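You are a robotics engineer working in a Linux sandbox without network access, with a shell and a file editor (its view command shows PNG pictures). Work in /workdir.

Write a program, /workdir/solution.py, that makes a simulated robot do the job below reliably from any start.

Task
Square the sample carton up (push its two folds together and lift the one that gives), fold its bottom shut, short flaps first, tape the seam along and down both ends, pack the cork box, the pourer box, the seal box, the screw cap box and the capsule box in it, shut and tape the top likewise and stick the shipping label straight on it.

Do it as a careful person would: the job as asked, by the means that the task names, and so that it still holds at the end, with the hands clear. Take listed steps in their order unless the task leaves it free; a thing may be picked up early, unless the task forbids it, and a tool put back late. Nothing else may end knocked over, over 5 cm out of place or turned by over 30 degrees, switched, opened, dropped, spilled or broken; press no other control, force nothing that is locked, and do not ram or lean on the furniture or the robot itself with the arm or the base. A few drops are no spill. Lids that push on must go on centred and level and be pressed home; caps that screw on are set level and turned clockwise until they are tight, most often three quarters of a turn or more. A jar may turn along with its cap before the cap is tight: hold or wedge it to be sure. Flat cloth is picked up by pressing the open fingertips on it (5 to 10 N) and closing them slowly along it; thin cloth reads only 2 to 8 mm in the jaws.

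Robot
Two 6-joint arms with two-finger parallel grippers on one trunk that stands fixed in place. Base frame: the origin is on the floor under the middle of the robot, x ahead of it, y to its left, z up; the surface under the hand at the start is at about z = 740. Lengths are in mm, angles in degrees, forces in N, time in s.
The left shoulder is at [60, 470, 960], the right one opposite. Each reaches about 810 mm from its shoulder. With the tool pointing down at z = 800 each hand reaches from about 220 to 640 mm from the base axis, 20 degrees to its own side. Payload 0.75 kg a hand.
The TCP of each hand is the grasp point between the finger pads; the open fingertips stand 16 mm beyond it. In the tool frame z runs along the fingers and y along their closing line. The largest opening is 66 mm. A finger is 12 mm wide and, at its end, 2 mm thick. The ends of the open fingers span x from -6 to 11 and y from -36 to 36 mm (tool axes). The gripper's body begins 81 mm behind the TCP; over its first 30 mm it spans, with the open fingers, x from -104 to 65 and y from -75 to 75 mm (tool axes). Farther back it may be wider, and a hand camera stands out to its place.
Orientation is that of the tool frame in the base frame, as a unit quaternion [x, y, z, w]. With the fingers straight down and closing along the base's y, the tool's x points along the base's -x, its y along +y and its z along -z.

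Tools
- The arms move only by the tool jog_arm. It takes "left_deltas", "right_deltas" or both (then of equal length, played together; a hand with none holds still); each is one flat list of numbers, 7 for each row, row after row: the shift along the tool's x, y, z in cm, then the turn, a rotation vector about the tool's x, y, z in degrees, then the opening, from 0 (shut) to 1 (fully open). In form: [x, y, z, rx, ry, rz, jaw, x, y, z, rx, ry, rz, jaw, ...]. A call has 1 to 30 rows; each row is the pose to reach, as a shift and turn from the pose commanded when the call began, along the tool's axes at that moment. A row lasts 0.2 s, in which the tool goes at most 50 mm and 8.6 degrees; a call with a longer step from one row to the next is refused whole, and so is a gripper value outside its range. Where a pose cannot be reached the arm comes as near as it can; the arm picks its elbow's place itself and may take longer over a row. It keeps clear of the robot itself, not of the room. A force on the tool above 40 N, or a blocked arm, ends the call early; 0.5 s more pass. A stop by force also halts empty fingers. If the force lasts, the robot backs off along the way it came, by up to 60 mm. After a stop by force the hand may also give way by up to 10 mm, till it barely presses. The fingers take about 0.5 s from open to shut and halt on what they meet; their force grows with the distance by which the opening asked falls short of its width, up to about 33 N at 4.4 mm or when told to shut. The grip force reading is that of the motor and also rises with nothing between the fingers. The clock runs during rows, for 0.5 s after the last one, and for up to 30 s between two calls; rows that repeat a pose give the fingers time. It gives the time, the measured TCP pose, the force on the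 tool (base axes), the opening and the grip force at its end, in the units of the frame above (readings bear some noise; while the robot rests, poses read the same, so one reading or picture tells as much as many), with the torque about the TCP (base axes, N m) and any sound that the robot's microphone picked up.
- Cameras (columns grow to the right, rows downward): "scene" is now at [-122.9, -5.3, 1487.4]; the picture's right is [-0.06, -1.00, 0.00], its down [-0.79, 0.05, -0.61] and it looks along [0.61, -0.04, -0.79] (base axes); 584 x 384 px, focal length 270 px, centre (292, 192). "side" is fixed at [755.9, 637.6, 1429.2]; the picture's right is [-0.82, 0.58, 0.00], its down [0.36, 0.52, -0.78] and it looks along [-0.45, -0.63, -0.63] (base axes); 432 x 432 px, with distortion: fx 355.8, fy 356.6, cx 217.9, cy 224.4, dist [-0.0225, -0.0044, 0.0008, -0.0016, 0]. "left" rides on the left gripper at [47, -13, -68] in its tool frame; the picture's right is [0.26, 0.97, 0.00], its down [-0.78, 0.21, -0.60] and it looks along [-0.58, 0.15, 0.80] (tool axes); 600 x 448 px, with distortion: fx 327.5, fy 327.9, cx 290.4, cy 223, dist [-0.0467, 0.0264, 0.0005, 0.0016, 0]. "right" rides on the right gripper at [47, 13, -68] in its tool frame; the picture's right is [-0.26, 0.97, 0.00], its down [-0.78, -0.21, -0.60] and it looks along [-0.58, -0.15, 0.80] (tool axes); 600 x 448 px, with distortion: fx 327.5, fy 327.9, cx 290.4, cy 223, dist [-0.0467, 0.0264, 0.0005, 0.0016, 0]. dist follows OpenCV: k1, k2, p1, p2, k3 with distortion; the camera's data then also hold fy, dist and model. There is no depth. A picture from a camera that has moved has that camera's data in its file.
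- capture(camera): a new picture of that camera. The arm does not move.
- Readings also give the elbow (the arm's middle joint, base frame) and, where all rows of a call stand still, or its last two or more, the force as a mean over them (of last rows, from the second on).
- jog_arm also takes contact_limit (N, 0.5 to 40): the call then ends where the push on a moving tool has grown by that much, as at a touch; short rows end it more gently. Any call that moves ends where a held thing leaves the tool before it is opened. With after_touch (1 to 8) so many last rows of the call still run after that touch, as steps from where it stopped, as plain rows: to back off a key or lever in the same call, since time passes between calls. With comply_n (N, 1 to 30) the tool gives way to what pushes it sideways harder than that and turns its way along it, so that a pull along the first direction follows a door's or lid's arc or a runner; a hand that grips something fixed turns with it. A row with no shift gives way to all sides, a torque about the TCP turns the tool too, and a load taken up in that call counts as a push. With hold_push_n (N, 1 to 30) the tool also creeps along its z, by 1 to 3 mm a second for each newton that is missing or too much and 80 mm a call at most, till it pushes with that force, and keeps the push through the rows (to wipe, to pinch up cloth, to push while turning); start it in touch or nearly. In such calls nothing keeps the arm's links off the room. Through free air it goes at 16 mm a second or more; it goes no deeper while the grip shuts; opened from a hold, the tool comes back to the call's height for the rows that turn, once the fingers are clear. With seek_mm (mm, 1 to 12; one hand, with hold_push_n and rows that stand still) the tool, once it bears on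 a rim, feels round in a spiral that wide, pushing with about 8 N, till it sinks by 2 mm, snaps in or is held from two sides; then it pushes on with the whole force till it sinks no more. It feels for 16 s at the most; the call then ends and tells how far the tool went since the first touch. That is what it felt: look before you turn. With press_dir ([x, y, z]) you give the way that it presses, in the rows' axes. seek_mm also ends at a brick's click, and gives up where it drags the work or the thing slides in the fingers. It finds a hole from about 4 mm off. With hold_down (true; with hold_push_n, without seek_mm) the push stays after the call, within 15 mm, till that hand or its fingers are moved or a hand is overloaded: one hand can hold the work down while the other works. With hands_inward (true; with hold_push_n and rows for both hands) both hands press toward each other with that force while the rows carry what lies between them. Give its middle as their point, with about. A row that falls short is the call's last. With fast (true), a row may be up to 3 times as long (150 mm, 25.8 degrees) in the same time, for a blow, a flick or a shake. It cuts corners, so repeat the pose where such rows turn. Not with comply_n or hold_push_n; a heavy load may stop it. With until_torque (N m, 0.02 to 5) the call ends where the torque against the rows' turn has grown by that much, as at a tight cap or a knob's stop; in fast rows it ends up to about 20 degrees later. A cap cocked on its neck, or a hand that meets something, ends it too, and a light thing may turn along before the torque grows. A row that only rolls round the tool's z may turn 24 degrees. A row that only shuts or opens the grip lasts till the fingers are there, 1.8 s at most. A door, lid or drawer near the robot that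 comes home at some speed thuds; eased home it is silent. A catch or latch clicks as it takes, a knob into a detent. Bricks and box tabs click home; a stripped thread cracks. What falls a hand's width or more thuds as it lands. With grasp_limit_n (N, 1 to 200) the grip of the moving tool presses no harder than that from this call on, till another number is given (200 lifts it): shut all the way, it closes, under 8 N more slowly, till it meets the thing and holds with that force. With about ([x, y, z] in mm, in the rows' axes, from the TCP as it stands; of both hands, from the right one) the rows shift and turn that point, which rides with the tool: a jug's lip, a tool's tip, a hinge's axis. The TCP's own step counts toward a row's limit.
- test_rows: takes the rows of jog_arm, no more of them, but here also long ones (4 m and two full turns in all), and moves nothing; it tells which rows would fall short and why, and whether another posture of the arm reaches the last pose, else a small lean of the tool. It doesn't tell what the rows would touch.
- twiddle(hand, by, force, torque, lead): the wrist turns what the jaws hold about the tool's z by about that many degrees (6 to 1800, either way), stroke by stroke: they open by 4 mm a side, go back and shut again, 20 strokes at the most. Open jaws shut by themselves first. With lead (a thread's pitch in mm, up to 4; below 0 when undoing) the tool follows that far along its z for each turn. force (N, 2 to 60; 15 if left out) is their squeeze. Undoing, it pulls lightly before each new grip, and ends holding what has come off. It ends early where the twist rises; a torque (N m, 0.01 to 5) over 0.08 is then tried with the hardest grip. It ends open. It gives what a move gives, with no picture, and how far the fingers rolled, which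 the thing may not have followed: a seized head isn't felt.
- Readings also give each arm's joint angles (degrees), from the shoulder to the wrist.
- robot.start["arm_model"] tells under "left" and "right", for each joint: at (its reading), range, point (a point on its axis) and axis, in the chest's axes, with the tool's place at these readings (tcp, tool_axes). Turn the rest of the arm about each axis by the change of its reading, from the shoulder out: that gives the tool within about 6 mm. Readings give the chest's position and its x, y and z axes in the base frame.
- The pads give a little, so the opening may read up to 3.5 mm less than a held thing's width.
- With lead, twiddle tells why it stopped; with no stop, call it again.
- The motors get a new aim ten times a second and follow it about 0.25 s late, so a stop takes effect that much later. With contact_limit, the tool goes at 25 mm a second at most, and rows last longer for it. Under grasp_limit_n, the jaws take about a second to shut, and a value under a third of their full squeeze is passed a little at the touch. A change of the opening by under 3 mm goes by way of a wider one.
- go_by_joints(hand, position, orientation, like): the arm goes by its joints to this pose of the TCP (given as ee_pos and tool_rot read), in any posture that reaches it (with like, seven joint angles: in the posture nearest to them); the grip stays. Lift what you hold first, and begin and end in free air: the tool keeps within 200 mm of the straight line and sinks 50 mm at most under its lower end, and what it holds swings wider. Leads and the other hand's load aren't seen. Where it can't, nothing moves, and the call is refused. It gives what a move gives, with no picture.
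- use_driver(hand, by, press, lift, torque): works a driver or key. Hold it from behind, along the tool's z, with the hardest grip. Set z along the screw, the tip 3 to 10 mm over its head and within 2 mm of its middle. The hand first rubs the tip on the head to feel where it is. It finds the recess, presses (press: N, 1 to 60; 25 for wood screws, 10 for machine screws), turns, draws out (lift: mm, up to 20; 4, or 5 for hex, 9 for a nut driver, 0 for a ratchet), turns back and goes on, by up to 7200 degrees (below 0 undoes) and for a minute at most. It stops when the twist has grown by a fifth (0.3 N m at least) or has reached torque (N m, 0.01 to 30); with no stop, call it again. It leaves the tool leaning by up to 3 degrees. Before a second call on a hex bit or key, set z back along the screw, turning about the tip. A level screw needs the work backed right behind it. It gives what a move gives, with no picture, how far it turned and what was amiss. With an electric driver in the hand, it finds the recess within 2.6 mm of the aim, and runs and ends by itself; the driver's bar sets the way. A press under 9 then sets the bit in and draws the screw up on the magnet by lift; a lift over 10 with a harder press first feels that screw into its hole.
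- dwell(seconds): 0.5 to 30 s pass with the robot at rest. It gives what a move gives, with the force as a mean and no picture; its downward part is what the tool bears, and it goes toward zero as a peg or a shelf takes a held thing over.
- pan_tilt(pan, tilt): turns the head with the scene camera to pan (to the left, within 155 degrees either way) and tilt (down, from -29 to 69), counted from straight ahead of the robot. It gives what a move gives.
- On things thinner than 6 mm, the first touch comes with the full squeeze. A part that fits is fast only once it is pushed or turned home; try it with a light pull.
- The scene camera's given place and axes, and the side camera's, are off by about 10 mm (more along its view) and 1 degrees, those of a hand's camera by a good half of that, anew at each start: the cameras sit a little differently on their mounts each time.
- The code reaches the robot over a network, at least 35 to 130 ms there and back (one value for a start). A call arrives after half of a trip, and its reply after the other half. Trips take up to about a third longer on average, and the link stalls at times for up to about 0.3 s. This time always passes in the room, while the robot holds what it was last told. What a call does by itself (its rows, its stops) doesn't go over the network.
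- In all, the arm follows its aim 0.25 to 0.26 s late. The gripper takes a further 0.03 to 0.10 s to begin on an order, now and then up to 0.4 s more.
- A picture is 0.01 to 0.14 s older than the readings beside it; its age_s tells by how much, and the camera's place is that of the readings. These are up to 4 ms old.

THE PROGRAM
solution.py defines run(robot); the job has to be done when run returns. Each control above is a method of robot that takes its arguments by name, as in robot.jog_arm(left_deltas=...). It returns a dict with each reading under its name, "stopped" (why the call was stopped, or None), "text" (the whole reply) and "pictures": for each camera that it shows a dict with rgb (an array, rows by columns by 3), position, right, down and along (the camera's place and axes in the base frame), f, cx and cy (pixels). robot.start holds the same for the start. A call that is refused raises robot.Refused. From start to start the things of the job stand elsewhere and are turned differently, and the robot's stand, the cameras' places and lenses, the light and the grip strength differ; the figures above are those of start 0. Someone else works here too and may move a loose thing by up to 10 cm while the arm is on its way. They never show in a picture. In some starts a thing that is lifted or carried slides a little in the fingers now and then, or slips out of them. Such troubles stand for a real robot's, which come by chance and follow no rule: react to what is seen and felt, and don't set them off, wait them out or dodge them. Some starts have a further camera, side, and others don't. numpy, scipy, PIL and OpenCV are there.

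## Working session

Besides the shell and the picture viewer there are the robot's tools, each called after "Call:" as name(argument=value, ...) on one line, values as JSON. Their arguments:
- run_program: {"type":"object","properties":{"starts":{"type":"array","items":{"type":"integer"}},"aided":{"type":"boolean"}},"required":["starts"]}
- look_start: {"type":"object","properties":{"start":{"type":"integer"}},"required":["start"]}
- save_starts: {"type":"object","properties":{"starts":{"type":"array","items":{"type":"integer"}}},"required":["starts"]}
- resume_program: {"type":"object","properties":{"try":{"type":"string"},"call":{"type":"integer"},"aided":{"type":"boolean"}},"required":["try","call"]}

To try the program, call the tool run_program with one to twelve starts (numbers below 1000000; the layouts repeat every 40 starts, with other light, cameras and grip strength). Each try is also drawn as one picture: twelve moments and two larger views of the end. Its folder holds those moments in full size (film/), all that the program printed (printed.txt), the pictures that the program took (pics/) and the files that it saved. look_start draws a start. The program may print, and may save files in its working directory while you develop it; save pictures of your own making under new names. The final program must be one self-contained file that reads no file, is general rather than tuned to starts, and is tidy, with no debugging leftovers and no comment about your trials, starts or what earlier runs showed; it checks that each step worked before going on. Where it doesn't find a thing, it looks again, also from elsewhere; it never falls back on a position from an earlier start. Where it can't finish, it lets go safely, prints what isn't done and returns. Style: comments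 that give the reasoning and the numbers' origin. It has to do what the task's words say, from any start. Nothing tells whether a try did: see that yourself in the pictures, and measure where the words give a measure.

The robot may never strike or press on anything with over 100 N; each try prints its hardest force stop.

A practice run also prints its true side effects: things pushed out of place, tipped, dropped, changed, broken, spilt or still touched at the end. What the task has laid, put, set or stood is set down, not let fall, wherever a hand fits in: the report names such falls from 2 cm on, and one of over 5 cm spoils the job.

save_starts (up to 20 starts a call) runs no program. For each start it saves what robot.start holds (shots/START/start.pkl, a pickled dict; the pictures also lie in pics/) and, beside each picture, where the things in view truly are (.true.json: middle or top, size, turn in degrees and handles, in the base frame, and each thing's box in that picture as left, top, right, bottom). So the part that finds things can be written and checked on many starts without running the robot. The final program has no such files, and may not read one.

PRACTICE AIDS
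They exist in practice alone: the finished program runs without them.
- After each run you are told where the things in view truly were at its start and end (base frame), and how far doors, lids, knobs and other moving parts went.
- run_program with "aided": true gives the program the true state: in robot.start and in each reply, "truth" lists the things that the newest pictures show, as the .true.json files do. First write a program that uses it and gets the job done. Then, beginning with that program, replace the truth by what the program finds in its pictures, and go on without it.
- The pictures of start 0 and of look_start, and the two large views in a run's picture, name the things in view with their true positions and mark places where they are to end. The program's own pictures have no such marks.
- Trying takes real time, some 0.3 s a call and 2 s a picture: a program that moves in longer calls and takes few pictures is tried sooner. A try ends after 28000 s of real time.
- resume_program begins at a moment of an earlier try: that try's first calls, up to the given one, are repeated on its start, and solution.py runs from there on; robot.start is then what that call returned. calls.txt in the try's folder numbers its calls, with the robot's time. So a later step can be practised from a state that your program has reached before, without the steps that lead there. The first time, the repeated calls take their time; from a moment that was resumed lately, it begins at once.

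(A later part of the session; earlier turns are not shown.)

```bash
cd /workdir; cat src/carry.py src/pack.py
```

```text
from look import *
from contextlib import ExitStack, suppress

# ---- Carrying the carton between both hands ----

SIDE = {"left": -1, "right": 1}
# The left jaws are open and the right ones nearly shut. That makes three points of touch, none of which can come off.
CLASP = {"left": 1.0, "right": 0.25}
# The packed carton weighs about 6 N; two pads pressed on with 7 N each bear that by friction, and the walls do not mind.
SQUEEZE = 7.0

def middle(C):
    """The frame in the middle of the four walls, square to the end walls."""
    return C.T @ pose([0, 0, -LONG_WALL / 2], yawed(-C.skew))

def clasp(h, M, tilt, roll, out=0, high=0, skew=0):
    """Both fingertips `out` from the end wall on this hand's side, pointing down by `tilt`, so that their edge touches."""
    wall = SIDE[h] * (LENGTH / 2 * yawed(skew)[:, 0] + [CARD / 2 + out + 6.5 * abs(sind(tilt)), 0, 0])
    return M @ tip_at(wall + high * UP, aimed(90 + 90 * SIDE[h], tilt, roll))

def poses_of(stops):
    return [stop.pose for stop in stops]

# frames, skews: the carton on its way; tilts: choices for the hands' tilt when it has turned by 0, 90 and 180 degrees;
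# high: where on the walls they press; result: the Carton afterwards.
Carry = namedtuple("Carry", "frames skews tilts high result")

def shifting(C, place):
    """Lift it a little and set it down, squared, at this place."""
    to = C.placed(place.x, place.y, place.yaw)
    a, b, share = middle(C), middle(to), np.linspace(0, 1, 9)
    return Carry([a] + [shifted(blend(a, b, f), 12 * UP) for f in share] + [b], C.skew * np.r_[1, np.maximum(1 - 2 * share, 0), 0],
                 [(t, t, t) for t in (35, 42, 28, 50, 58, 15, 66, 73)], 0, to)

def overturning(C, to):
    """Turn it about its seam toward the robot and set it down as `to`. Its open flaps reach 163 mm from that axis, hence the
    height. The fingertips roll on the walls meanwhile, so the hands come from above at both ends."""
    frames = [middle(C)]
    for f in np.linspace(0, 1, 19):
        z = np.interp(f, [0, 0.15, 0.55, 1], [155, 180, 180, UPRIGHT - LONG_WALL / 2 + 25])
        x, y, yaw = np.add([C.x, C.y, C.yaw], f * np.subtract([to.x, to.y, to.yaw], [C.x, C.y, C.yaw]))
        frames.append(pose([x, y, TABLE + z], yawed(yaw) @ rx(np.pi * f)))
    frames.append(shifted(frames[-1], -27 * UP))
    return Carry(frames, np.zeros(21), [(a, m, -b) for b in (38, 44, 30) for a in (25, 40, 10) for m in (0, -15, 15, -30, 30)], -12, to)

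def carry_way(h, carry, roll, tilts):
    frames, n = carry.frames, len(carry.frames)
    t = np.interp(np.degrees(np.arccos(np.clip([M[2, 2] for M in frames], -1, 1))), [0, 90, 180], tilts)
    steps = [(0, 30, 0), (0, 0, 0)] + [(i, -1, SQUEEZE) for i in range(n)] + [(-1, 2, 0), (-1, 30, 0)]
    return [Stop(clasp(h, frames[i], t[i], roll, out, carry.high, carry.skews[i]), -SIDE[h] * force * frames[i][:3, 0]) for i, out, force in steps]

class Carrier(Looker):
    def lead(self, what, **kw):
        """A move that must not be stopped."""
        if self.move(**kw):
            raise Stuck(f"{what} does not give")

    def let_go(self, *hands):
        """Stop pressing, open the jaws a little and back away from whatever the hands touch."""
        for h in hands or HANDS:
            self.push[h], self.point[h] = FREE, FINGERTIP
            self.held[h], self.load[h] = np.zeros((0, 3)), None
            self.resync(h)
            T = self.want(h)
            ways = ([shifted(backed(T, f * back), f * up * UP) for f in (0.5, 1)] for back, up in ((70, 25), (45, 50), (0, 70), (40, 0), (0, 30), (0, 0)))
            way = best_of(ways, lambda way, floor: self.ease(h, [T, *way]), min(self.ease(h, [T]) - 3, 0))[1]
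            with suppress(Stuck):
                self.move(**{h: [Stop(jaw=min(1.0, self.opening(h) / 66 + 0.3)), *way]}, step=14)

    def approach(self, plan, jaws, frame, look):
        """Go to the start of the ways that plan() gives and look again, since things get moved while the arm is under way.
        Up to 12 mm the ways are shifted along with frame() and returned; beyond that they are planned anew. Where the
        thing doesn't show from there, look() has sought it from elsewhere, and the fourth time that has to do."""
        for last in (False, False, False, True):
            ways, before = plan(), frame()
            for h in ways:
                self.go(h, as_stop(ways[h][0]).pose, jaw=jaws[h])
            self.settle(*ways, tol=2)
            if last or look(self.glance(*ways)) < 12:
                D = frame() @ inv(before)
                return {h: [w._replace(pose=D @ w.pose) if isinstance(w, Stop) else D @ w for w in way] for h, way in ways.items()}

    def follow(self, name, h, views):
        """Like spot, but where these views fail, look from elsewhere."""
        off = self.spot(name, views)
        if off is None:
            self.seek(name, h)
        return np.inf if off is None else off

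    def follow_carton(self, views, *other_flaps):
        off = self.spot_carton(views, *other_flaps)
        for h in HANDS:
            if off is None:
                views = views[1:] + [self.peek(h, self.carton.at(0, 0, 0), (330, 480))]
                off = self.spot_carton([self.view("scene")] + views, *other_flaps)
        if off is None:
            raise Stuck("the carton is not standing as it should")
        return off

    def carry_options(self, h, C, carry, room):
        """The styles (roll, tilts) of a carry, and their rating: the hand's body must also clear the carton's own flaps."""
        own = Blocks([(inv(carry.frames[0]) @ T, size) for T, size in C.blocks()])
        shape, stub = hand_points(66 * CLASP[h]), hand_points(66 * CLASP[h], 45)

        def rate(option, floor):
            gaps = [own.distance(apply(clasp(h, np.eye(4), t, option[0], 0, carry.high, C.skew), stub)) for t in option[1]]
            return min(min(gaps) + 4, self.rate(h, poses_of(carry_way(h, carry, *option)), shape, room, floor))

        return [(roll, t) for t in carry.tilts for roll in (0, 180)], rate

    def carry(self, make):
        """Clasp the standing carton by its end walls and lead it as make(carton) says."""
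        def plan():
            carry, room = make(self.carton), self.room(["carton"])
            return {h: carry_way(h, carry, *self.choose("carry the carton", *self.carry_options(h, self.carton, carry, room))) for h in HANDS}

        ways = self.approach(plan, CLASP, lambda: self.carton.T, self.follow_carton)
        for part, step in ((slice(0, 3), 10), (slice(3, -3), 18), (slice(-3, -2), 8), (slice(-2, None), 10)):
            self.lead("the carton", **{h: ways[h][part] for h in HANDS}, step=step, deg=6)
            self.watch("carrying")
        self.place(make(self.carton).result)
        self.follow_carton(self.glance(*HANDS))

    def watch(self, tag):
        pass
from carry import *
from functools import cache

# ---- The small boxes ----

# The boxes stand on the short bottom flaps.
FLOOR = CARD + 3.5
BOX_WEIGHT = 1.0
# The jaws' rail is 152 mm wide and the carton 170, so the hand can only work near the seam's line: the boxes go lengthwise,
# two of them on others (78 and 76 mm high, under the 94 of the walls), and the hand rolls to set them off the middle.
# A slot: u of the box's middle; v of the edge that lands first; the side toward which the box lies from that edge; what it
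# stands on; and the hand's tilt that mostly suits.
Slot = namedtuple("Slot", "u v side under tilt")
SLOTS = {"cork": Slot(56, -25, 1, None, 30), "pourer": Slot(61, -24, 1, "cork", 30), "seal": Slot(-51, 30, 1, None, 0),
         "screw cap": Slot(-50, -6, -1, None, 0), "capsule": Slot(-49, -7, -1, "screw cap", 0)}
# end: which way round; tilt along the box and lean across it; slack: how much wider than the box the jaws open.
Grip = namedtuple("Grip", "end tilt lean slack", defaults=(0, 17))

def grips(tilts, leans=(0,)):
    return [Grip(end, tilt, lean, slack) for lean in leans for slack in ((17, 10) if lean == 0 else (20,)) for tilt in tilts for end in (0, 1)]

ANY_GRIP = grips((0, 15, -15, 30, -30, 42, -42, 52, -52), (0, 12, -12, 22, -22))

def grip_on_box(name, tilt, lean=0):
    """The TCP in the box's frame: across its width, 5 mm under its top, which leaves the most of the fingers' length free."""
    return pose([0, 0, BOXES[name][2] / 2 - 5 - abs(lean) / 4], rx(np.radians(lean)) @ aimed(0, 90 - tilt))

def jaw_for(name, slack):
    return min(1.0, (BOXES[name][1] + slack) / 66)

def pick_way(name, x, grip):
    T = on_table(x, BOXES[name][2] / 2) @ pose([0, 0, 0], yawed(180 * grip.end)) @ grip_on_box(name, grip.tilt, grip.lean)
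    return [shifted(T, 55 * UP), shifted(T, 20 * UP), T]

def in_slot(C, name, roll, reverse):
    slot, (_, width, height) = SLOTS[name], BOXES[name]
    edge = C.T @ pose([slot.u, slot.v, FLOOR + (BOXES[slot.under][2] if slot.under else 0) - C.rim], rx(np.radians(slot.side * roll)))
    return edge @ pose([0, slot.side * width / 2, height / 2], yawed(180 * reverse))

def slot_way(C, name, tilt, roll, reverse, lean):
    """From 3 mm over the slot up to above the flaps. On the way the hand leans toward its own end, which spares reach."""
    T = shifted(in_slot(C, name, roll, reverse) @ grip_on_box(name, tilt), 3 * UP)
    rise = TABLE + UPRIGHT + FLAP + 55 + lean / 2 - T[2, 3]
    leans = -lean * np.array([0, 0, 0, 0, 0.15, 0.35, 0.55, 0.8, 1])
    return [shifted(swung(T, T[:3, 3], C.v, a), z * UP - 1.6 * a * C.u) for z, a in zip(np.linspace(0, rise, 9), leans)]

class OutOfReach(Exception):
    """None of the grips asked for will do."""

class Packer(Carrier):
    def __init__(self, robot):
        super().__init__(robot)
        self.holding = {}  # hand -> the box in it and the way by which it was taken
        self.balked = set()  # the boxes at which a hand was stopped

    def slot_plan(self, name, C):
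        """The reserve, the hand's tilt and its way into the box's slot. The walls are taken thick, so no point slips through them."""
        walls = [(C.hinge(k) @ pose([0, -25, FLAP - 100]), [LENGTH + 100, 50, 200]) for k in range(4)]
        room = Blocks(FIXED + walls + [(in_slot(C, n, 0, 0), BOXES[n]) for n in list(BOXES)[:list(BOXES).index(name)]])
        hand, best = hand_points(BOXES[name][1] + 8), (-2, None, None)
        for tilt, reverse, lean, roll in product((0, 8, 26, 33, 40, -8), (0, 1), (0, 12, 24, 36), range(0, 33, 3)):
            way = slot_way(C, name, tilt, roll, reverse, lean)
            value = self.rate("left", way, hand, room, best[0] + 0.4)
            if value > best[0] + 0.4:
                box = skin([(inv(grip_on_box(name, tilt)), BOXES[name])], 35)
                value = min(value, *(room.distance(apply(T, box)) for T in way[1:]))
            if value > best[0] + 0.4:
                best = (value, tilt, way)
        return best

    def best_grip(self, h, name, x, options, room, enough=6):
        hand = lambda grip: hand_points(66 * jaw_for(name, grip.slack))
        return best_of(options, lambda grip, floor: self.rate(h, pick_way(name, x, grip), hand(grip), room, floor), enough)

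    def check_hold(self, h, name):
        """The pads give by about 2 mm."""
        if abs(self.opening(h) - (BOXES[name][1] - 2)) > 5:
            raise Stuck(f"the {name} box is not in the jaws")

    def pick(self, h, name, options):
        """Take the box with one of these grips and return that; None if the box lies where none will do."""
        chosen = [None]

        def plan():
            value, chosen[0] = self.best_grip(h, name, self.where[name], options, self.room([name]))
            self.note("pick " + name, chosen[0], value)
            if value < -1:
                raise OutOfReach
            jaws[h] = jaw_for(name, chosen[0].slack)
            return {h: pick_way(name, self.where[name], chosen[0])}

        try:
            jaws = {}
            way = self.approach(plan, jaws, lambda: on_table(self.where[name]), lambda views: self.follow(name, h, views))[h]
        except OutOfReach:
            return None
        self.balked.add(name)
        self.lead(f"the way to the {name} box", **{h: way}, step=14)
        self.balked.remove(name)
        self.grip(**{h: 0.0}, hold=4)
        self.check_hold(h, name)
        self.held[h], self.load[h] = skin([(inv(grip_on_box(name, chosen[0].tilt)), BOXES[name])], 30), (BOX_WEIGHT, np.zeros(3))
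        self.holding[h] = name, way
        del self.things[name]
        self.lead(f"the {name} box", **{h: way[0]}, step=20)
        return chosen[0]

    def release(self, h, name, way):
        """Lower the box along the way (given from its end), let go and come back."""
        self.go(h, way[-1])
        self.settle(h, tol=1.5)
        self.check_hold(h, name)
        self.watch("over")
        self.move(**{h: way[-2::-1]}, step=22)
        self.watch("down")
        self.held[h], self.load[h] = np.zeros((0, 3)), None
        del self.holding[h]
        self.grip(**{h: jaw_for(name, 8)}, hold=2)
        self.lead(f"the {name} box", **{h: way[1:]}, step=30)

    def in_carton(self, name, view):
        """Whether the box's colour shows inside the carton's mouth."""
        P = apply(self.carton.T, corners(range(-115, 116, 5), range(-80, 81, 5), [0]))
        return np.isin(view.kinds_at(P), [KINDS.index(kind) for kind in BOX_COLOURS[name]]).sum() > 12

    def pack(self, name):
        """The hand has to hold the box at about the tilt that its slot needs; where it cannot, or has been stopped trying, the
        box is first set aside with an easier grip."""
        for _ in range(4):
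            _, tilt, way = self.slot_plan(name, self.carton)
            if not way:
                raise Stuck(f"the left hand cannot reach the {name} box's place")
            grip = name not in self.balked and self.pick("left", name, grips([tilt + off for off in (0, -6, 6, -12, 12)]))
            if grip:
                break
            self.stage(name)
        else:
            raise Stuck(f"the {name} box cannot be taken")
        C, dip = self.carton, BOXES[name][0] / 2 * sind(abs(grip.tilt - tilt))
        # The scene camera alone is less exact than what is known, but it tells if the carton has been moved.
        if (self.spot_carton([self.view("scene")]) or 0) < 10:
            self.place(C)
        self.release("left", name, [shifted(self.carton.T @ inv(C.T) @ T, dip * UP) for T in way])
        if any(self.in_carton(name, view) for view in self.glance("left")):
            del self.where[name]
        else:
            self.retrieve(name)
        if name in self.where:
            raise Stuck(f"the {name} box has fallen beside the carton")

    def retrieve(self, name):
        """Look for a box that has left the hand: in the carton, and then on the table."""
        C = self.carton
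        if C and C.rim == UPRIGHT and self.in_carton(name, self.peek("left", C.at(0, 0, 0), faces=[0.55 * UP])):
            del self.where[name]
        else:
            self.seek(name, "left")

    def tow(self, name):
        """Where neither hand can grip a box, the shut fingertips press on it and draw it to where one can."""
        x, room, height = self.where[name], self.room([name]), BOXES[name][2]
        others = Blocks([block for other, blocks in self.things.items() if other != name for block in blocks])

        def way(h, by, azimuth, pitch, roll):
            # They press a little short of the box's middle; beside the platform, where they have no room there, near its far side.
            top = np.r_[self.where[name][:2] + ([14, 0] if x[0] < 250 else -8 * unit(by)), TABLE + height + 3]
            R = aimed(heading(np.r_[x[:2], 0] - SHOULDER[h]) + azimuth, pitch, roll)
            return [tip_at(top + [*(f * by), z], R) for f, z in ((0, 40), (0, 0), (0.5, 0), (1, 0), (1, 40))]

        def rate(option, floor):
            h, by = option[:2]
            outlines = [skin(bulk(name, x + [*(f * by), 0]), 25) for f in (0.3, 0.65, 1)]
            pressing = lambda: self.guard_gap(h, self.command(h, ik(h, way(*option)[1]), 0, -4 * UP), hand_points(0)) - 4
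            checks = [lambda: self.rate(h, way(*option), hand_points(0, 20), room, floor), pressing, lambda: reserves(tuple(by))]
            return least(min(min(map(others.distance, outlines)), self.inside_table(outlines[-1])), max(floor, -40), checks)

        reserves = cache(lambda by: max(self.best_grip(h, name, x + [*by, 0], ANY_GRIP, room, 8)[0] for h in HANDS))
        options = [(h, far * yawed(a)[:2, 0], azimuth, pitch, roll) for far in (50, 90) for a in range(0, 360, 30) for h in HANDS
                   for pitch, azimuth, roll in product((55, 38, 78), (0, -25, 25), (0, 180, 90))]
        h, by, *style = self.choose(f"draw the {name} box nearer", options, rate, 8)
        self.park(OTHER[h])
        stops = self.approach(lambda: {h: way(h, by, *style)}, {h: 0.0}, lambda: on_table([*self.where[name][:2], 0]), lambda views: self.follow(name, h, views))[h]
        # The pads grip the box better than the box grips the table: 4 N down makes about 2 N of drag.
        pull = np.r_[2 * unit(by), -4]
        self.lead(f"the {name} box", **{h: [stops[1], Stop(push=-4 * UP), Stop(push=pull), *stops[2:4], Stop(push=FREE), stops[4]]}, step=10)
        self.put(name, self.where[name] + [*by, 0])
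        self.follow(name, h, self.glance(h))

    def free_spot(self, h, name, tilt):
        """Where this hand can set the box down, held at this tilt, so that the left hand can take it from there as it needs to.
        The left hand's spots are final, so they also lie off the ways of the carton and the hands."""
        room, final = self.room([name]), h == "left"
        later = self.room([name, "flat carton"], carton=self.packing.blocks()) if final else room
        taken = Blocks([block for other, blocks in self.things.items() if other != name for block in blocks])
        next_grips = grips([SLOTS[name].tilt] if final else [0, 20, -20])[:6 - 4 * final]

        def rate(option, floor):
            x, own = option[0], bulk(name, option[0])
            outline = skin(own, 25)
            value = min(taken.distance(outline) - 12, self.inside_table(outline), Blocks(own).distance(self.keep_out) - 6 if final else 99)
            if value > max(floor, 0):
                value = min(value, self.best_grip(h, name, x, [option[1]], room)[0])
            if value > max(floor, 0):
                value = min(value, self.best_grip("left", name, x, next_grips, later, 10)[0])
            return value

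        spots = sorted(product(range(200, 620, 20), range(100, 460, 20) if final else range(-100, 140, 20)),
                       key=lambda p: np.hypot(p[0] - 400, 1.5 * (p[1] - 400)) * final - p[1] * (not final))
        spots = [p for p in spots if min(taken.distance(np.array([[*p, TABLE + 10]])) - 33, self.inside_table(np.array(p)) - 21) > 0]
        return self.choose(f"set the {name} box aside", (((*p, yaw), Grip(0, tilt, 0, 8)) for p in spots for yaw in range(0, 360, 30)), rate, 9)

    def stage(self, name):
        """Set a box aside; where the left hand can't get it, the right one first hands it over by way of the table."""
        for _ in range(5):
            room = self.room([name])
            values = {h: self.best_grip(h, name, self.where[name], ANY_GRIP, room)[0] for h in HANDS}
            h = "left" if values["left"] >= min(2, values["right"]) else "right"
            if values[h] < 0:
                self.tow(name)
                continue
            self.park(OTHER[h])
            grip = self.pick(h, name, ANY_GRIP)
            if grip:
                x, down = self.free_spot(h, name, grip.tilt)
                self.release(h, name, [shifted(T, (2.5 + abs(grip.lean) / 4) * UP) for T in pick_way(name, x, down)[::-1]])
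                self.put(name, x)
                self.follow(name, h, self.glance(h))
                if h == "left":
                    return
                self.park(h)
        raise Stuck(f"the {name} box cannot be moved")

    def awkward(self, name):
        """Whether the box lies where the carton or the hands have to go, or where the left hand won't get it for packing."""
        later = self.room(["flat carton", *BOXES], carton=self.packing.blocks())
        in_the_way = Blocks(self.things[name]).distance(self.keep_out) < 6
        return in_the_way or self.best_grip("left", name, self.where[name], ANY_GRIP, later, 3)[0] < 3

    def clear(self):
        """Set aside the boxes that lie awkwardly, the easiest to take first."""
        reserve = lambda name: self.best_grip("left", name, self.where[name], ANY_GRIP, self.room([name]))[0]
        for _ in range(10):
            names = [name for name in BOXES if name in self.where and self.awkward(name)]
            if not names:
                return
            self.stage(max(names, key=lambda name: min(6, reserve(name)) + self.where[name][1] / 1e3))
        raise Stuck("there is no room for the boxes")
```

```bash
cd /workdir; cat src/handle.py src/look.py
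```

```text
from flaps import *

# ---- Taping ----

def grip_on_gun(slant, at=-202, deep=7):
    """The TCP in the gun's frame: across the handle, `at` along it, the fingers at this slant to it."""
    return pose([at, -34, deep], ry(np.radians(90 - slant)))

def rocked(grip, rock):
    """The same once the gun has rocked by that angle about the fingers' axis."""
    return grip @ pose([0, 0, 0], yawed(-rock))

# The gun is too heavy in front for the jaws alone. It is taken with the fingers slanting forward; lifted, it tips in them until
# the handle's end lies against the hand camera's bracket, at a slant of 35 degrees, and there it sits firmly.
HUNG = np.array([35.5, -202, 7])
GUN_HUNG, GUN_WEIGHT, GUN_MIDDLE = grip_on_gun(*HUNG), 3.0, np.array([-141, -52, 0])
GunGrip = namedtuple("GunGrip", "slant askew")
# The roll, and the roller with the tape that runs to it.
GUN_PARTS = [Part((*CARDBOARD, "red", "yellow"), drum(-103, -61, 53.5, -24.5, 24.5)),
             Part(CARDBOARD, np.vstack([drum(0, 0, ROLLER, -24, 24), corners((-62, -60), (-30, -28), (-24, 24))]))]

def gun_over(C, u, z, lean, v=0):
    """The gun with its roller at (u, v, z) of the carton, on its way toward -u; lean 0 is nose down, above 0 the handle trails."""
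    a, b = -cosd(lean) * UP - sind(lean) * C.u, sind(lean) * UP - cosd(lean) * C.u
    return pose(C.at(u, v, z), np.column_stack([a, b, np.cross(a, b)]))

# face: the outward normal (u, v, z) of the face that the roller is on or near; stops: (u, z, lean, share of the full push).
Stage = namedtuple("Stage", "name face stops")
FAR_END, TOP, NEAR_END = np.array([1, 0, 0]), np.array([0, 0, 1]), np.array([-1, 0, 0])
# The tape takes from about 4.5 N on. On an end wall that push rocks the gun by some 8 degrees; on top the roller
# drags with about 1.5 N.
PUSH, ROCK, DRAG = 6.5, 8.0, 1.5

def tape_way():
    """One strip: up the far end wall, along the seam, down the near wall, where tipping the gun back and pulling cuts it.

    On the walls the gun leans as far as the arm allows, and on top so that the push passes through the grip. On a face the
    roller's middle is 14 mm from the card's. It catches on the carton's edges, so it goes round them through the air."""
    return [Stage("near", FAR_END, [(150, -60, 45, 0)]),
            Stage("near", FAR_END, [(143, -60, 45, 0)]),
            Stage("touch", FAR_END, [(136, -60, 45, 0), (136, -60, 45, 1)]),
            *(Stage("roll", FAR_END, [(136, z, 45, 1)]) for z in (-38, -12)),
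            Stage("over", FAR_END, [(136, 2, 45, 0.9), (134, 18, 37, 0.4), (118, 27, 18, 0), (98, 27, -6, 0)]),
            Stage("near", TOP, [(94, 19, -10, 0)]),
            Stage("roll", TOP, [(92, 14, -10, 0), (90, 14, -10, 1), (65, 14, -10, 1)]),
            *(Stage("roll", TOP, [(u, 14, -10, 1)]) for u in (20, -25, -72, -113)),
            Stage("round", NEAR_END, [(-117, 14, -14, 0), (-126, 22, -32, 0), (-144, 10, -50, 0), (-149, -14, -58, 0)]),
            Stage("near", NEAR_END, [(-142, -18, -58, 0)]),
            Stage("touch", NEAR_END, [(-136, -18, -58, 0), (-136, -18, -58, 1)]),
            *(Stage("roll", NEAR_END, [(-136, z, -58, 1)]) for z in (-45, -72)),
            Stage("cut", NEAR_END, [(-139, -72, -58, 0), (-148, -70, -38, 0), (-200, -60, -33, 0), (-230, -30, -28, 0)])]

def taping_poses(C):
    return [gun_over(C, *stop[:3]) @ GUN_HUNG for stage in tape_way() for stop in stage.stops]

def handle_of(x):
    """Where the handle of the gun at x lies."""
    return np.r_[apply(gun_frame(x), [-275, -34, 0])[:2], x[2]]

def over_handle(x, ahead, z, roll, tilt):
    """The jaws across the line of the handle at x, pointing down and by `tilt` toward the gun's nose."""
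    return pose(apply(on_table(x), [ahead, 0, z]), aimed(x[2], 90 - tilt, roll))

def steadying(C, u, azimuth, pitch, roll):
    """The left fingertips on a long flap, far enough from the seam for the gun (29 mm to either side) to pass."""
    return tip_at(C.at(u, 62, CARD / 2), aimed(C.yaw + azimuth, pitch, roll))

class Taper(Folder):
    def gun_way(self, G, grip, pivot=None):
        """The hand over its grip on the gun that lies at G: 60 mm up, down at it, and high enough for the hanging gun."""
        T = swung(G @ grip_on_gun(grip.slant), apply(G, grip_on_gun(grip.slant)[:3, 3] if pivot is None else pivot), UP, grip.askew)
        return [shifted(T, z * UP) for z in (60, 0, 110 + 3 * (grip.slant - 50))]

    def gun_grips(self, G, pivot=None):
        """The grips, and their rating. Where the gun points straight away from the shoulder, the forearm would have to roll past
        its stop; then the hand comes a little askew. Near the shoulder or the platform it comes more steeply."""
        def rate(grip, floor):
            way = self.gun_way(G, grip, pivot)
            if self.ease("right", way) < -40:
                return -50
            postures = [ik("right", T) - self.offset["right"] for T in way]
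            return min(*map(margin, postures), self.guard_gap("right", fk("right", postures[1]), hand_points(53)),
                       (np.linalg.norm(wrist("right", way[1])) - 190) / 2)

        return [GunGrip(slant, askew) for slant in (50, 56, 62, 68) for askew in (0, 4, -4, 8, -8, 12, -12)], rate

    def gun_grip(self, G, pivot=None):
        return self.choose("reach the tape gun", *self.gun_grips(G, pivot), 4)

    def take_gun(self):
        """Hold it lightly at first, so that it tips into its seat as it rises, and only then with full force."""
        h, frame = "right", lambda: gun_frame(self.where["gun"])
        if "gun" not in self.things:
            raise Stuck("the tape gun does not lie ready")
        plan = lambda: {h: self.gun_way(frame(), self.gun_grip(frame()))}
        self.approach(plan, {h: 0.8}, frame, lambda views: self.follow("gun", h, views))
        way = plan()[h]
        self.go(h, way[0])
        self.lead("the way to the gun", right=way[:2], step=12)
        self.grip(right=0.0, hold=5, opts=dict(grasp_limit_n=13))
        del self.things["gun"]
        self.hang_gun(HUNG)
        self.lead("the gun", right=way[2], step=10)
        self.grip(right=0.0, hold=3, opts=dict(grasp_limit_n=200))
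        self.check_gun()

    def check_gun(self):
        """The handle is 22 mm thick, and pries the jaws a little wider under load."""
        if not 17 < self.opening("right") < 30:
            raise Stuck("the tape gun is not in the jaws")

    def sight_gun(self, slide):
        """The tape has to lie within about 10 mm of the seam, and the gun may slide in the jaws (by about `slide` mm). The left
        camera looks along the seam at the roller and the roll, which tells how it sits. Returns whether they were seen."""
        view, T = self.view("left").behind([apply(B, cuboid(np.add(size, 3))) for B, size in self.carton.blocks()]), self.tcp("right")
        shape = lambda x: moved(T @ inv(rocked(grip_on_gun(*x[:3]), x[3])), GUN_PARTS)
        fit = refine([view], shape, [*self.hung, 0], np.array([4, slide, 3, 3.0]), (30, 12, 4, 2))
        self.note("gun in hand", fit.x.round(1), fit.support * 100)
        if fit.support > 0.35:
            self.hang_gun(fit.x[:3])
        return fit.support > 0.35

    def back_gun_off(self):
        """Stop pressing, and take the gun outward and up from the carton; where the arm is at full stretch, toward the robot."""
        h, C = "right", self.carton
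        T = self.want(h)
        outward = np.sign((T[:3, 3] - C.T[:3, 3]) @ C.u) * C.u
        ways = (shifted(T, out * outward - near * C.v + up * UP) for out, near, up in ((15, 0, 70), (10, 40, 60), (8, 70, 30)))
        with suppress(Stuck):
            self.move(right=[Stop(push=FREE), best_of(ways, lambda way, floor: self.ease(h, [way]), -5)[1]], step=10)

    def put_gun_back(self):
        """The way of taking it, backward: its nose lands first and the table takes the weight over."""
        h, grip = "right", self.gun_grip(gun_frame(self.gun_home), GUN_MIDDLE)
        _, T, high = self.gun_way(gun_frame(self.gun_home), grip, GUN_MIDDLE)
        for last in (False, False, True):
            self.check_gun()
            if self.push[h].any() or self.clearance(h, self.goal[h], self.shape(h), self.room()) < 10 or self.ease(h, [self.want(h)]) < -5:
                self.back_gun_off()
            # Letting go anywhere else would drop the gun, so a way that is stopped is begun again.
            with suppress(*[Stuck] * (not last)):
                self.go(h, shifted(high, -10 * UP), pace=0.8)
                self.lead("the table", right=shifted(T, 45 * UP), step=14)
                break
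        self.load[h] = (GUN_WEIGHT / 2, self.load[h][1])
        self.move(right=shifted(T, UP), step=8, hold=1)
        self.held[h], self.load[h], self.point[h] = np.zeros((0, 3)), None, FINGERTIP
        self.grip(right=0.7)
        self.lead("the gun", right=shifted(T, 60 * UP), step=15)
        G = T @ inv(grip_on_gun(grip.slant))
        self.put("gun", [*G[:2, 3], heading(G[:3, 0])])
        self.follow("gun", h, self.glance(h))

    def hub_shows(self):
        """Whether the gun whose handle was found lies on its steel plate, which would else hide most of the roll's red hub."""
        H = on_table(self.where["gun handle"])
        views = [self.peek("right", apply(H, [150, 0, 40]), (240, 400), [0.65 * UP]), self.view("scene")]
        self.where["gun"] = np.r_[apply(H, [275, -34, 0])[:2], heading(H[:3, 0])]
        if self.spot("gun", views, 0.6) is None:
            return False
        hub = apply(on_table(self.where["gun"]), np.vstack([drum(-103, 61, radius, 54, 54) for radius in (12, 26)]))
        kinds = np.concatenate([view.kinds_at(hub) for view in views])
        self.note("hub", np.mean(kinds[kinds > 0] == KINDS.index("red")), None)
        return np.count_nonzero(kinds == KINDS.index("red")) > 0.75 * np.count_nonzero(kinds)

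    def relay_gun(self, flip):
        """Held by the very end of its handle, the gun swings freely in the jaws. It is lifted till it hangs straight down and
        laid down in its place, nose first; if the hand rolls half round meanwhile, it comes to lie on its other side."""
        h, room, chosen = "right", self.room(["gun handle"]), {}
        lifting = lambda roll, tilt: [over_handle(self.where["gun handle"], 0, z, roll, t) for z, t in ((115, tilt), (27, tilt), (180, tilt / 2), (340, 0))]

        def laying(roll, ahead, high, low):
            # The hand goes back in an arc about the nose, until the gun is flat enough for its nose to slide forward.
            arc = ((150, 340, 0), (205, 315, high), (150, 285, high), (80, 255, high), (30, 205, (high + low) / 2), (0, 145, low), (0, 30, low), (0, 115, low))
            return [over_handle(handle_of(self.gun_home), ahead + d, z, roll + 180 * flip, tilt) for d, z, tilt in arc]

        def plan():
            rate = lambda way, floor: self.rate(h, way, hand_points(66), room, floor)
            ups = {roll: best_of([lifting(roll, tilt) for tilt in (0, 20, -20, 35)], rate, 8) for roll in (0, 180)}
            downs = {roll: best_of([laying(roll, *style) for style in product((0, -50, 40, -100), (25, 40), (0, 15, -15))], rate, 8) for roll in (0, 180)}
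            roll = self.choose("lay the tape gun back", (0, 180), lambda roll, floor: min(ups[roll][0], downs[roll][0]), 8)
            chosen["down"] = downs[roll][1]
            return {h: ups[roll][1]}

        up = self.approach(plan, {h: 1.0}, lambda: on_table(self.where["gun handle"]), lambda views: self.follow("gun handle", h, views))[h]
        self.lead("the way to the gun", right=up[:2], step=12)
        self.grip(right=0.0, hold=5, opts=dict(grasp_limit_n=20))
        self.check_gun()
        del self.things["gun handle"]
        self.load[h] = (GUN_WEIGHT, np.zeros(3))
        self.lead("the gun", right=up[2:], step=12)
        self.held[h] = lattice((-40, 40), (-85, 85), (30, 285), step=45)
        self.go(h, chosen["down"][0], pace=0.5)
        self.held[h] = np.zeros((0, 3))
        self.lead("the gun", right=chosen["down"][1:3], step=12, deg=4)
        self.load[h] = (GUN_WEIGHT / 2, np.zeros(3))
        self.lead("the gun", right=chosen["down"][3:-1], step=10, deg=4)
        self.load[h] = None
        self.grip(right=1.0, opts=dict(grasp_limit_n=200))
        self.lead("the gun", right=chosen["down"][-1], step=15)
        self.put("gun handle", [*self.want(h)[:2, 3], self.gun_home[2]])

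    def recover_gun(self):
        """Find the gun after it has slipped out of the jaws, and see that it lies as it has to for taking."""
        for _ in range(4):
            self.park()
            self.where.pop("gun handle", None)
            if self.spot("gun handle", [self.view("scene")], 0.6) is None:
                self.put("gun handle", handle_of(self.gun_home))
                self.seek("gun handle", "right")
            right_side_up = self.hub_shows()
            if right_side_up and best_of(*self.gun_grips(gun_frame(self.where["gun"])), 4)[0] > 0:
                del self.things["gun handle"]
                return
            self.things.pop("gun", None)
            self.relay_gun(flip=not right_side_up)
        raise Stuck("the tape gun does not come to lie on its plate")

    def hang_gun(self, x):
        """From now on the right hand's pushes act at the roller."""
        self.hung, g = x, grip_on_gun(*x)
        self.gun, self.held["right"] = g, apply(inv(g), skin(GUN, 30))
        self.load["right"], self.point["right"] = (GUN_WEIGHT, apply(inv(g), [-110, -50, 0])), inv(g)[:3, 3]

    def pried(self):
        return self.opening("right") - self.handle_width

    def roll(self, face, stops):
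        """Lead the roller through these stops; returns its lag behind the last, in the carton's axes. The pads are narrow, so
        on a wall the push rocks the gun about the fingers' axis, and the wrist rolls against that. The jaws tell by how much:
        4 degrees within the pads' give, and 2.9 more for each mm that they are pried apart. Its slant grows by a fifth of that."""
        C, R, (u, z, _, share) = self.carton, self.carton.T[:3, :3], stops[-1]
        hold = lambda share: rocked(grip_on_gun(*self.hung + [abs(face[0]) * share * self.rock / 5, 0, 0]), -face[0] * share * self.rock)
        push, v = -R @ (PUSH * face + [DRAG * face[2], 0, 0]), self.lanes[face[0]]
        self.lead("the tape", step=8, deg=5, right=[Stop(shifted(gun_over(C, *stop[:3], v), R @ self.bias) @ hold(stop[3]), stop[3] * push) for stop in stops],
                  left=[Stop(push=0.5 * PUSH * max(face[0], 0) * stop[3] * C.u - 10 * UP) for stop in stops])
        self.rock = np.clip(4 + 2.9 * self.pried(), 5, 17) if share * face[0] else ROCK
        if u > -30 and z > 0:
            self.sight_gun(0.3)
        return [u, v, z] - apply(inv(C.T), (self.tcp("right") @ inv(hold(share)))[:3, 3])

    def run_stage(self, stage):
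        """The loaded arm strays by a centimetre or more, so most of each stage's error goes into the next one's aim (`bias`).
        Toward the card it is the other way round: the push is as planned when the aim lies where the roller really is.
< truncated lines 245-310 >
... *
from shapes import *
from scipy.spatial import ConvexHull

# ---- Looking round ----

# Swung outward, the arms leave the scene camera a free view of the table.
PARKED = {"left": np.radians([35, -25, 100, 0, 75, 0]), "right": np.radians([-35, -25, 100, 0, 75, 0])}
# The platform's top, which hides part of the table. It is taken 40 mm too wide, as the cameras are that far off at first.
PLATFORM = lattice((0, 190), (-700, 700), (833, 836), step=25)

def stated(picture):
    """The camera's pose as the robot gives it."""
    return pose(picture["position"], np.column_stack([picture[key] for key in ("right", "down", "along")]))

def nudge(x):
    return pose(x[:3], Rot.from_rotvec(x[3:], degrees=True).as_matrix())

def ball(P, radius):
    """The points, each grown to a ball."""
    return (np.asarray(P)[:, None] + radius * np.vstack([np.eye(3), -np.eye(3), 0.58 * cuboid((2, 2, 2))])).reshape(-1, 3)

def travel(a, b):
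    """How far apart two places (x, y, yaw) are, in mm at about 60 mm from their middle."""
    return np.hypot(a[0] - b[0], a[1] - b[1]) + abs(wrap(a[2] - b[2], 180))

class Looker(Mover):
    """Keeps the things' places (`where`, and `carton` once it stands) up to date from pictures."""
    def __init__(self, robot):
        super().__init__(robot)
        self.casts, self.where, self.carton = {}, {}, None
        self.askew = np.eye(4)  # the scene camera's true pose in its stated one
        self.mount = {h: inv(self.tcp(h)) @ stated(self.call("capture", camera=h)["pictures"][h]) for h in HANDS}

    def put(self, name, x):
        self.where[name], self.things[name] = np.array(x, float), bulk(name, x)

    def place(self, C):
        self.carton, self.things["carton"] = C, C.blocks()

    def blockers(self, camera):
        """The robot's parts, generously grown, that may stand in this camera's view."""
        clusters = [PLATFORM]
        for h in HANDS:
            T, joints, _ = fk(h, self.joints(h), True)
            finger = ball(FINGER + [0, self.opening(h) / 2, 0], 4 if h == camera else 9)
            clusters += [apply(T, finger), apply(T, finger * [1, -1, 1])]
            if h != camera:
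                clusters += [apply(T, ball(PALM, 12)), ball(joints[2:4], 62), ball(joints[1:3], 62), ball([joints[0] - 110 * UP], 110)]
        return clusters

    def view(self, camera):
        picture = self.call("capture", camera=camera)["pictures"][camera]
        T = self.tcp(camera) @ self.mount[camera] if camera in HANDS else stated(picture) @ self.askew
        view = View(picture, T, self.blockers(camera), self.casts, camera)
        view.joints = self.joints(camera) if camera in HANDS else None
        self.keep(view, picture)
        return view

    def keep(self, view, picture):
        pass

    def eyeing(self, h, target, azimuth, pitch, distance, roll):
        """The posture in which this hand's camera looks at the target, if the arm can take it with room to spare."""
        R = aimed(heading(target - SHOULDER[h]) + azimuth, pitch, roll - 90)
        T = pose(target - distance * R[:, 2], R) @ inv(self.mount[h])
        return ik(h, T) if self.ease(h, [T]) > 12 else None

    def outlooks(self, h, target, distances, gap_, count, faces=()):
        """Postures, drawn at random, from which the hand's camera sees the target while the arm stays `gap_` from all things."""
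        rng, room, shape, pool = np.random.default_rng(self.calls), self.room(), self.shape(h), []
        for azimuth, pitch, distance, roll in rng.uniform([-75, 28, distances[0], -180], [75, 88, distances[1], 180], (4000, 4)):
            if any(aimed(heading(target - SHOULDER[h]) + azimuth, pitch)[:, 2] @ normal > -0.5 for normal in faces):
                continue
            q = self.eyeing(h, np.asarray(target, float), azimuth, pitch, distance, roll)
            if q is not None and self.clearance(h, q, shape, room) > gap_ and self.apart(h, q, shape) > gap_ + 20:
                pool.append(q)
            if len(pool) == count:
                break
        if not pool:
            raise Stuck(f"the {h} hand's camera cannot get a view of {np.round(target)}")
        return pool

    def peek(self, h, target, distances=(230, 380), faces=()):
        """A view of the target from a posture near the present one; faces with these normals are to show."""
        self.go(h, min(self.outlooks(h, target, distances, 45, 40, faces), key=lambda q: np.abs(q - self.goal[h]).max()))
        return self.view(h)

    def tour(self, h, target, count):
        """Views of the target from postures as unlike each other as may be, taken in an order that keeps the ways short."""
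        pool = self.outlooks(h, target, (240, 480), 65, 120)
        unlike = cdist(*[np.multiply(pool, [2, 2, 2, 1, 1.5, 0.7])] * 2)
        chosen, views = [unlike.sum(0).argmax()], []
        while len(chosen) < count:
            chosen.append(unlike[chosen].min(0).argmax())
        while chosen:
            chosen.sort(key=lambda k: -np.abs(pool[k] - self.goal[h]).max())
            self.go(h, pool[chosen.pop()])
            views.append(self.view(h))
        return views

    def park(self, *hands):
        for h in hands or HANDS:
            if np.abs(self.goal[h] - PARKED[h]).max() > 0.2:
                self.go(h, PARKED[h], jaw=1.0)

    def aim_head(self, target):
        eye = np.subtract(target, self.robot.start["pictures"]["scene"]["position"])
        self.call("pan_tilt", pan=float(heading(eye)), tilt=float(min(68, np.degrees(np.arctan2(-eye[2], np.hypot(*eye[:2]))))))

    def calibrate(self, views):
        """Fit the arms' and cameras' errors so that all views agree on the flat carton's outline; returns whether they do."""
        # The unknowns and their likely sizes, from the robot's description: the carton's place, the scene camera's shift and
        # turn, and for each arm its six joints' offsets, its base's shift, and its camera's shift and turn.
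        arm = [2, 0.5, 0.5, 4, 1.5, 1, 4, 4, 4, 4, 6, 0.5, 0.5, 0.5]
        part = {"left": slice(9, 23), "right": slice(23, 37)}
        given, rough = [view.T for view in views], self.where["flat carton"]

        def camera(view, T, x):
            if view.camera not in HANDS:
                return T @ nudge(x[3:9])
            e = x[part[view.camera]]
            return shifted(fk(view.camera, view.joints + np.radians(e[:6])), [*e[6:8], 0]) @ self.mount[view.camera] @ nudge(e[8:])

        fit = refine(views, lambda x: moved(on_table(rough + x[:3]), THINGS["flat carton"].parts), np.zeros(37),
                     np.array([60, 60, 10, 10, 10, 20, 1, 1, 1] + 2 * arm), (70, 35, 14, 5, 2.5), lambda x: [camera(*pair, x) for pair in zip(views, given)])
        self.note("calibration", np.round(fit.x[[9, 12, 13, 19, 23, 26, 27, 33]], 1), fit.support * 100)
        if fit.support < 0.8:
            return False
        self.askew = self.askew @ nudge(fit.x[3:9])
        for h in HANDS:
            e = fit.x[part[h]]
            self.recalibrate(h, self.offset[h] + np.radians(e[:6]), SHOULDER[h] - RATED_SHOULDER[h] + [*e[6:8], 0])
            self.mount[h] = self.mount[h] @ nudge(e[8:])
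        self.put("flat carton", rough + fit.x[:3])
        return True

    def uncluttered(self, view, name):
        """The view without what may be taken for this thing, or stands in front of it."""
        P = np.r_[self.where[name][:2], TABLE + 20] if name in self.where else None
        nearer = lambda blocks: P is None or Blocks(blocks).distance(np.linspace(view.T[:3, 3], P, 40)) < 50
        alike = {"capsule": ("label", "leaflet"), "label": ("leaflet", "capsule"), "gun": ("leaflet",), "gun handle": ("leaflet", "cork")}.get(name, ())
        return view.behind([apply(T, cuboid(np.add(size, 6))) for other, blocks in self.things.items() for T, size in blocks
                            if other in alike or other == "carton" and nearer(blocks)])

    def spot(self, name, views, sure=0.5):
        """Bring the thing's place up to date from these views; returns how far off it was, or None if they don't show it.
        If its place is in sight and it isn't there, it is looked for within 140 mm: things get moved by up to 100."""
        thing, old = THINGS[name], self.where.get(name)
        views = [self.uncluttered(view, name) for view in views]
        fit = old is not None and refine(views, lambda x: moved(on_table(x), thing.parts), old, np.array([15, 15, 15.0]))
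        in_sight = lambda view: np.mean(view.kinds_at(apply(on_table(old), np.vstack([part.corners for part in thing.parts]))) > 0) > 0.4
        if not fit or fit.support < 0.7 and any(map(in_sight, views)):
            area = thing.area if old is None else old[:2, None] + [-140, 140]
            fit = max([f for f in (fit, find(views, thing.parts, area, thing.yaws, around=thing.around)) if f], key=lambda f: f.support, default=None)
        self.note("spot " + name, fit and np.round(fit.x), fit and fit.support * 100)
        # Less of the outline will do where it only confirms the place.
        if not fit or fit.support < (0.6 * sure if old is not None and travel(old, fit.x) < 6 else sure):
            return None
        if old is None:
            self.put(name, fit.x)
            return np.inf
        self.put(name, [*fit.x[:2], old[2] + wrap(fit.x[2] - old[2], 360 if "gun" in name else 180)])
        return travel(old, fit.x)

    def fit_carton(self, views, blocks, guesses, leeway):
        """Fit a carton made of blocks(x[3:]) at the place x[:3], from each guess in turn; failing these, up to 140 mm around."""
        shape, first, best = lambda x: moved(on_table(x), cardboard(blocks(x[3:]))), np.array(guesses[0], float), Fit(None, -1)

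        def starts():
            yield from guesses
            for place in candidates(views, cardboard(blocks(first[3:])), first[:2, None] + [-140, 140], first[2] + np.arange(-45, 46, 5), 2):
                yield np.r_[place, first[3:]]

        for x in starts():
            best = max(best, refine(views, shape, x, np.array([15, 15, 10, *leeway]), (25, 10, 5, 2.5)), key=lambda fit: fit.support)
            if best.support > 0.72:
                break
        self.note("carton", np.round(best.x, 1), best.support * 100)
        return best

    def standing_fit(self, views, flaps):
        """With no flap folded the tube is limp and may have sheared back by some 20 degrees."""
        C = self.carton
        limp = C.rim == BOTTOM_UP and not any(flaps)
        guesses = [[C.x, C.y, C.yaw + more, C.skew + more, *flaps] for more in (0, 10, 20)[:1 + 2 * limp]]
        return self.fit_carton(views, lambda x: [(shifted(T, -TABLE * UP), size) for T, size in Carton(0, 0, 0, C.rim, x[1:], x[0]).blocks()],
                               guesses, [8 if limp else 1, 5, 5, 5, 5])

    def spot_carton(self, views, *other_flaps):
        """Bring the standing carton's place up to date; its flaps may also stand in one of these other ways, which the long
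        ones tell best. Returns how far off it was, or None."""
        C = self.carton
        choices = list(dict.fromkeys((C.flaps, *other_flaps)))
        fit = max((self.standing_fit(views, flaps) for flaps in choices), key=lambda fit: fit.support)
        flaps = min(choices, key=lambda flaps: np.abs(fit.x[4:] - flaps) @ [0.3, 0.3, 1, 1])
        off = travel([C.x, C.y, C.yaw], fit.x) + abs(C.yaw - fit.x[2])
        if fit.support < (0.4 if off < 12 else 0.5):
            return None
        self.place(C.folded(*flaps).placed(*fit.x[:4]))
        return off

    def glance(self, *hands):
        return [self.view(camera) for camera in ("scene", *hands)]

    def seek(self, name, h):
        """Find a thing with the scene camera and this hand's, from other places if need be."""
        (x0, x1), (y0, y1) = THINGS[name].area
        rng, known = np.random.default_rng(0), self.where.pop(name, None)
        viewable = [max(x0, 280), max(y0, -100 if h == "left" else -700)], [min(x1, 560), min(y1, 380)]
        for k in range(6):
            target = known[:2] if k < 2 and known is not None else rng.uniform(*viewable)
            if self.spot(name, [self.peek(h, [*target, TABLE + 20], (280, 460)), self.view("scene")]) is not None:
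                return
        if known is not None:
            self.where[name] = known
        raise Stuck(f"the {name} is nowhere to be seen")

    def map_table(self, views):
        """The table's outline: the hull of the largest patch that shows its colour."""
        cell, low = 8.0, np.array([120.0, -900.0])
        grid = low + cell * np.moveaxis(np.indices((100, 185)), 0, -1)
        kinds = np.array([view.kinds_at(np.dstack([grid, np.full(grid.shape[:2], TABLE)])) for view in views])
        blue = (kinds == KINDS.index("table")).sum(0) > np.isin(kinds, [KINDS.index(kind) for kind in ("dark", "grey")]).sum(0)
        solid = cv2.morphologyEx(blue.astype(np.uint8), cv2.MORPH_OPEN, np.ones((3, 3)))
        _, patches, stats, _ = cv2.connectedComponentsWithStats(solid)
        areas = stats[:, cv2.CC_STAT_AREA]
        self.rims = ConvexHull(grid[(patches > 0) & (areas[patches] > 0.1 * areas[1:].max())]).equations

    def inside_table(self, P):
        """How far the outermost of these points is from the table's edge."""
        return -(np.atleast_2d(P)[:, :2] @ self.rims[:, :2].T + self.rims[:, 2]).max()

    def survey(self):
        """Calibrate on ten views from each hand, then find all things. Until then the arms keep above a layer 80 mm thick on
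        the table, and at first also out of the far corner, where the tall leaflet stands."""
        self.things = {"unseen": [(pose([820, -290, 870]), [500, 700, 280]), (pose([500, -100, 770]), [700, 1400, 100])]}
        self.aim_head([440, -130, TABLE])
        self.park()
        for attempt in range(3):
            views = [self.view("scene")]
            if None in [self.spot(name, views, 0.2) for name in ("flat carton", "leaflet")]:
                self.aim_head([440, (-330, 70, -130)[attempt], TABLE])
                continue
            self.things["unseen"] = self.things["unseen"][-1:]
            for h in HANDS:
                views += self.tour(h, apply(on_table(self.where["flat carton"]), [85 - 70 * (h == "left"), 0, 0]), 10)
                self.park(h)
            if self.calibrate(views):
                break
        else:
            raise Stuck("the cameras do not agree on the carton")
        views = [self.peek("left", [x, 220, TABLE], (330, 460)) for x in (300, 480)]
        self.park("left")
        views.append(self.view("scene"))
        self.map_table(views)
        for name in ("flat carton", "leaflet", "label", "gun", *BOXES):
            if self.spot(name, views[-1:] if name in ("gun", "leaflet") else views) is None:
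                self.seek(name, "right" if name in ("gun", "leaflet", "flat carton") else "left")
        del self.things["unseen"]
```

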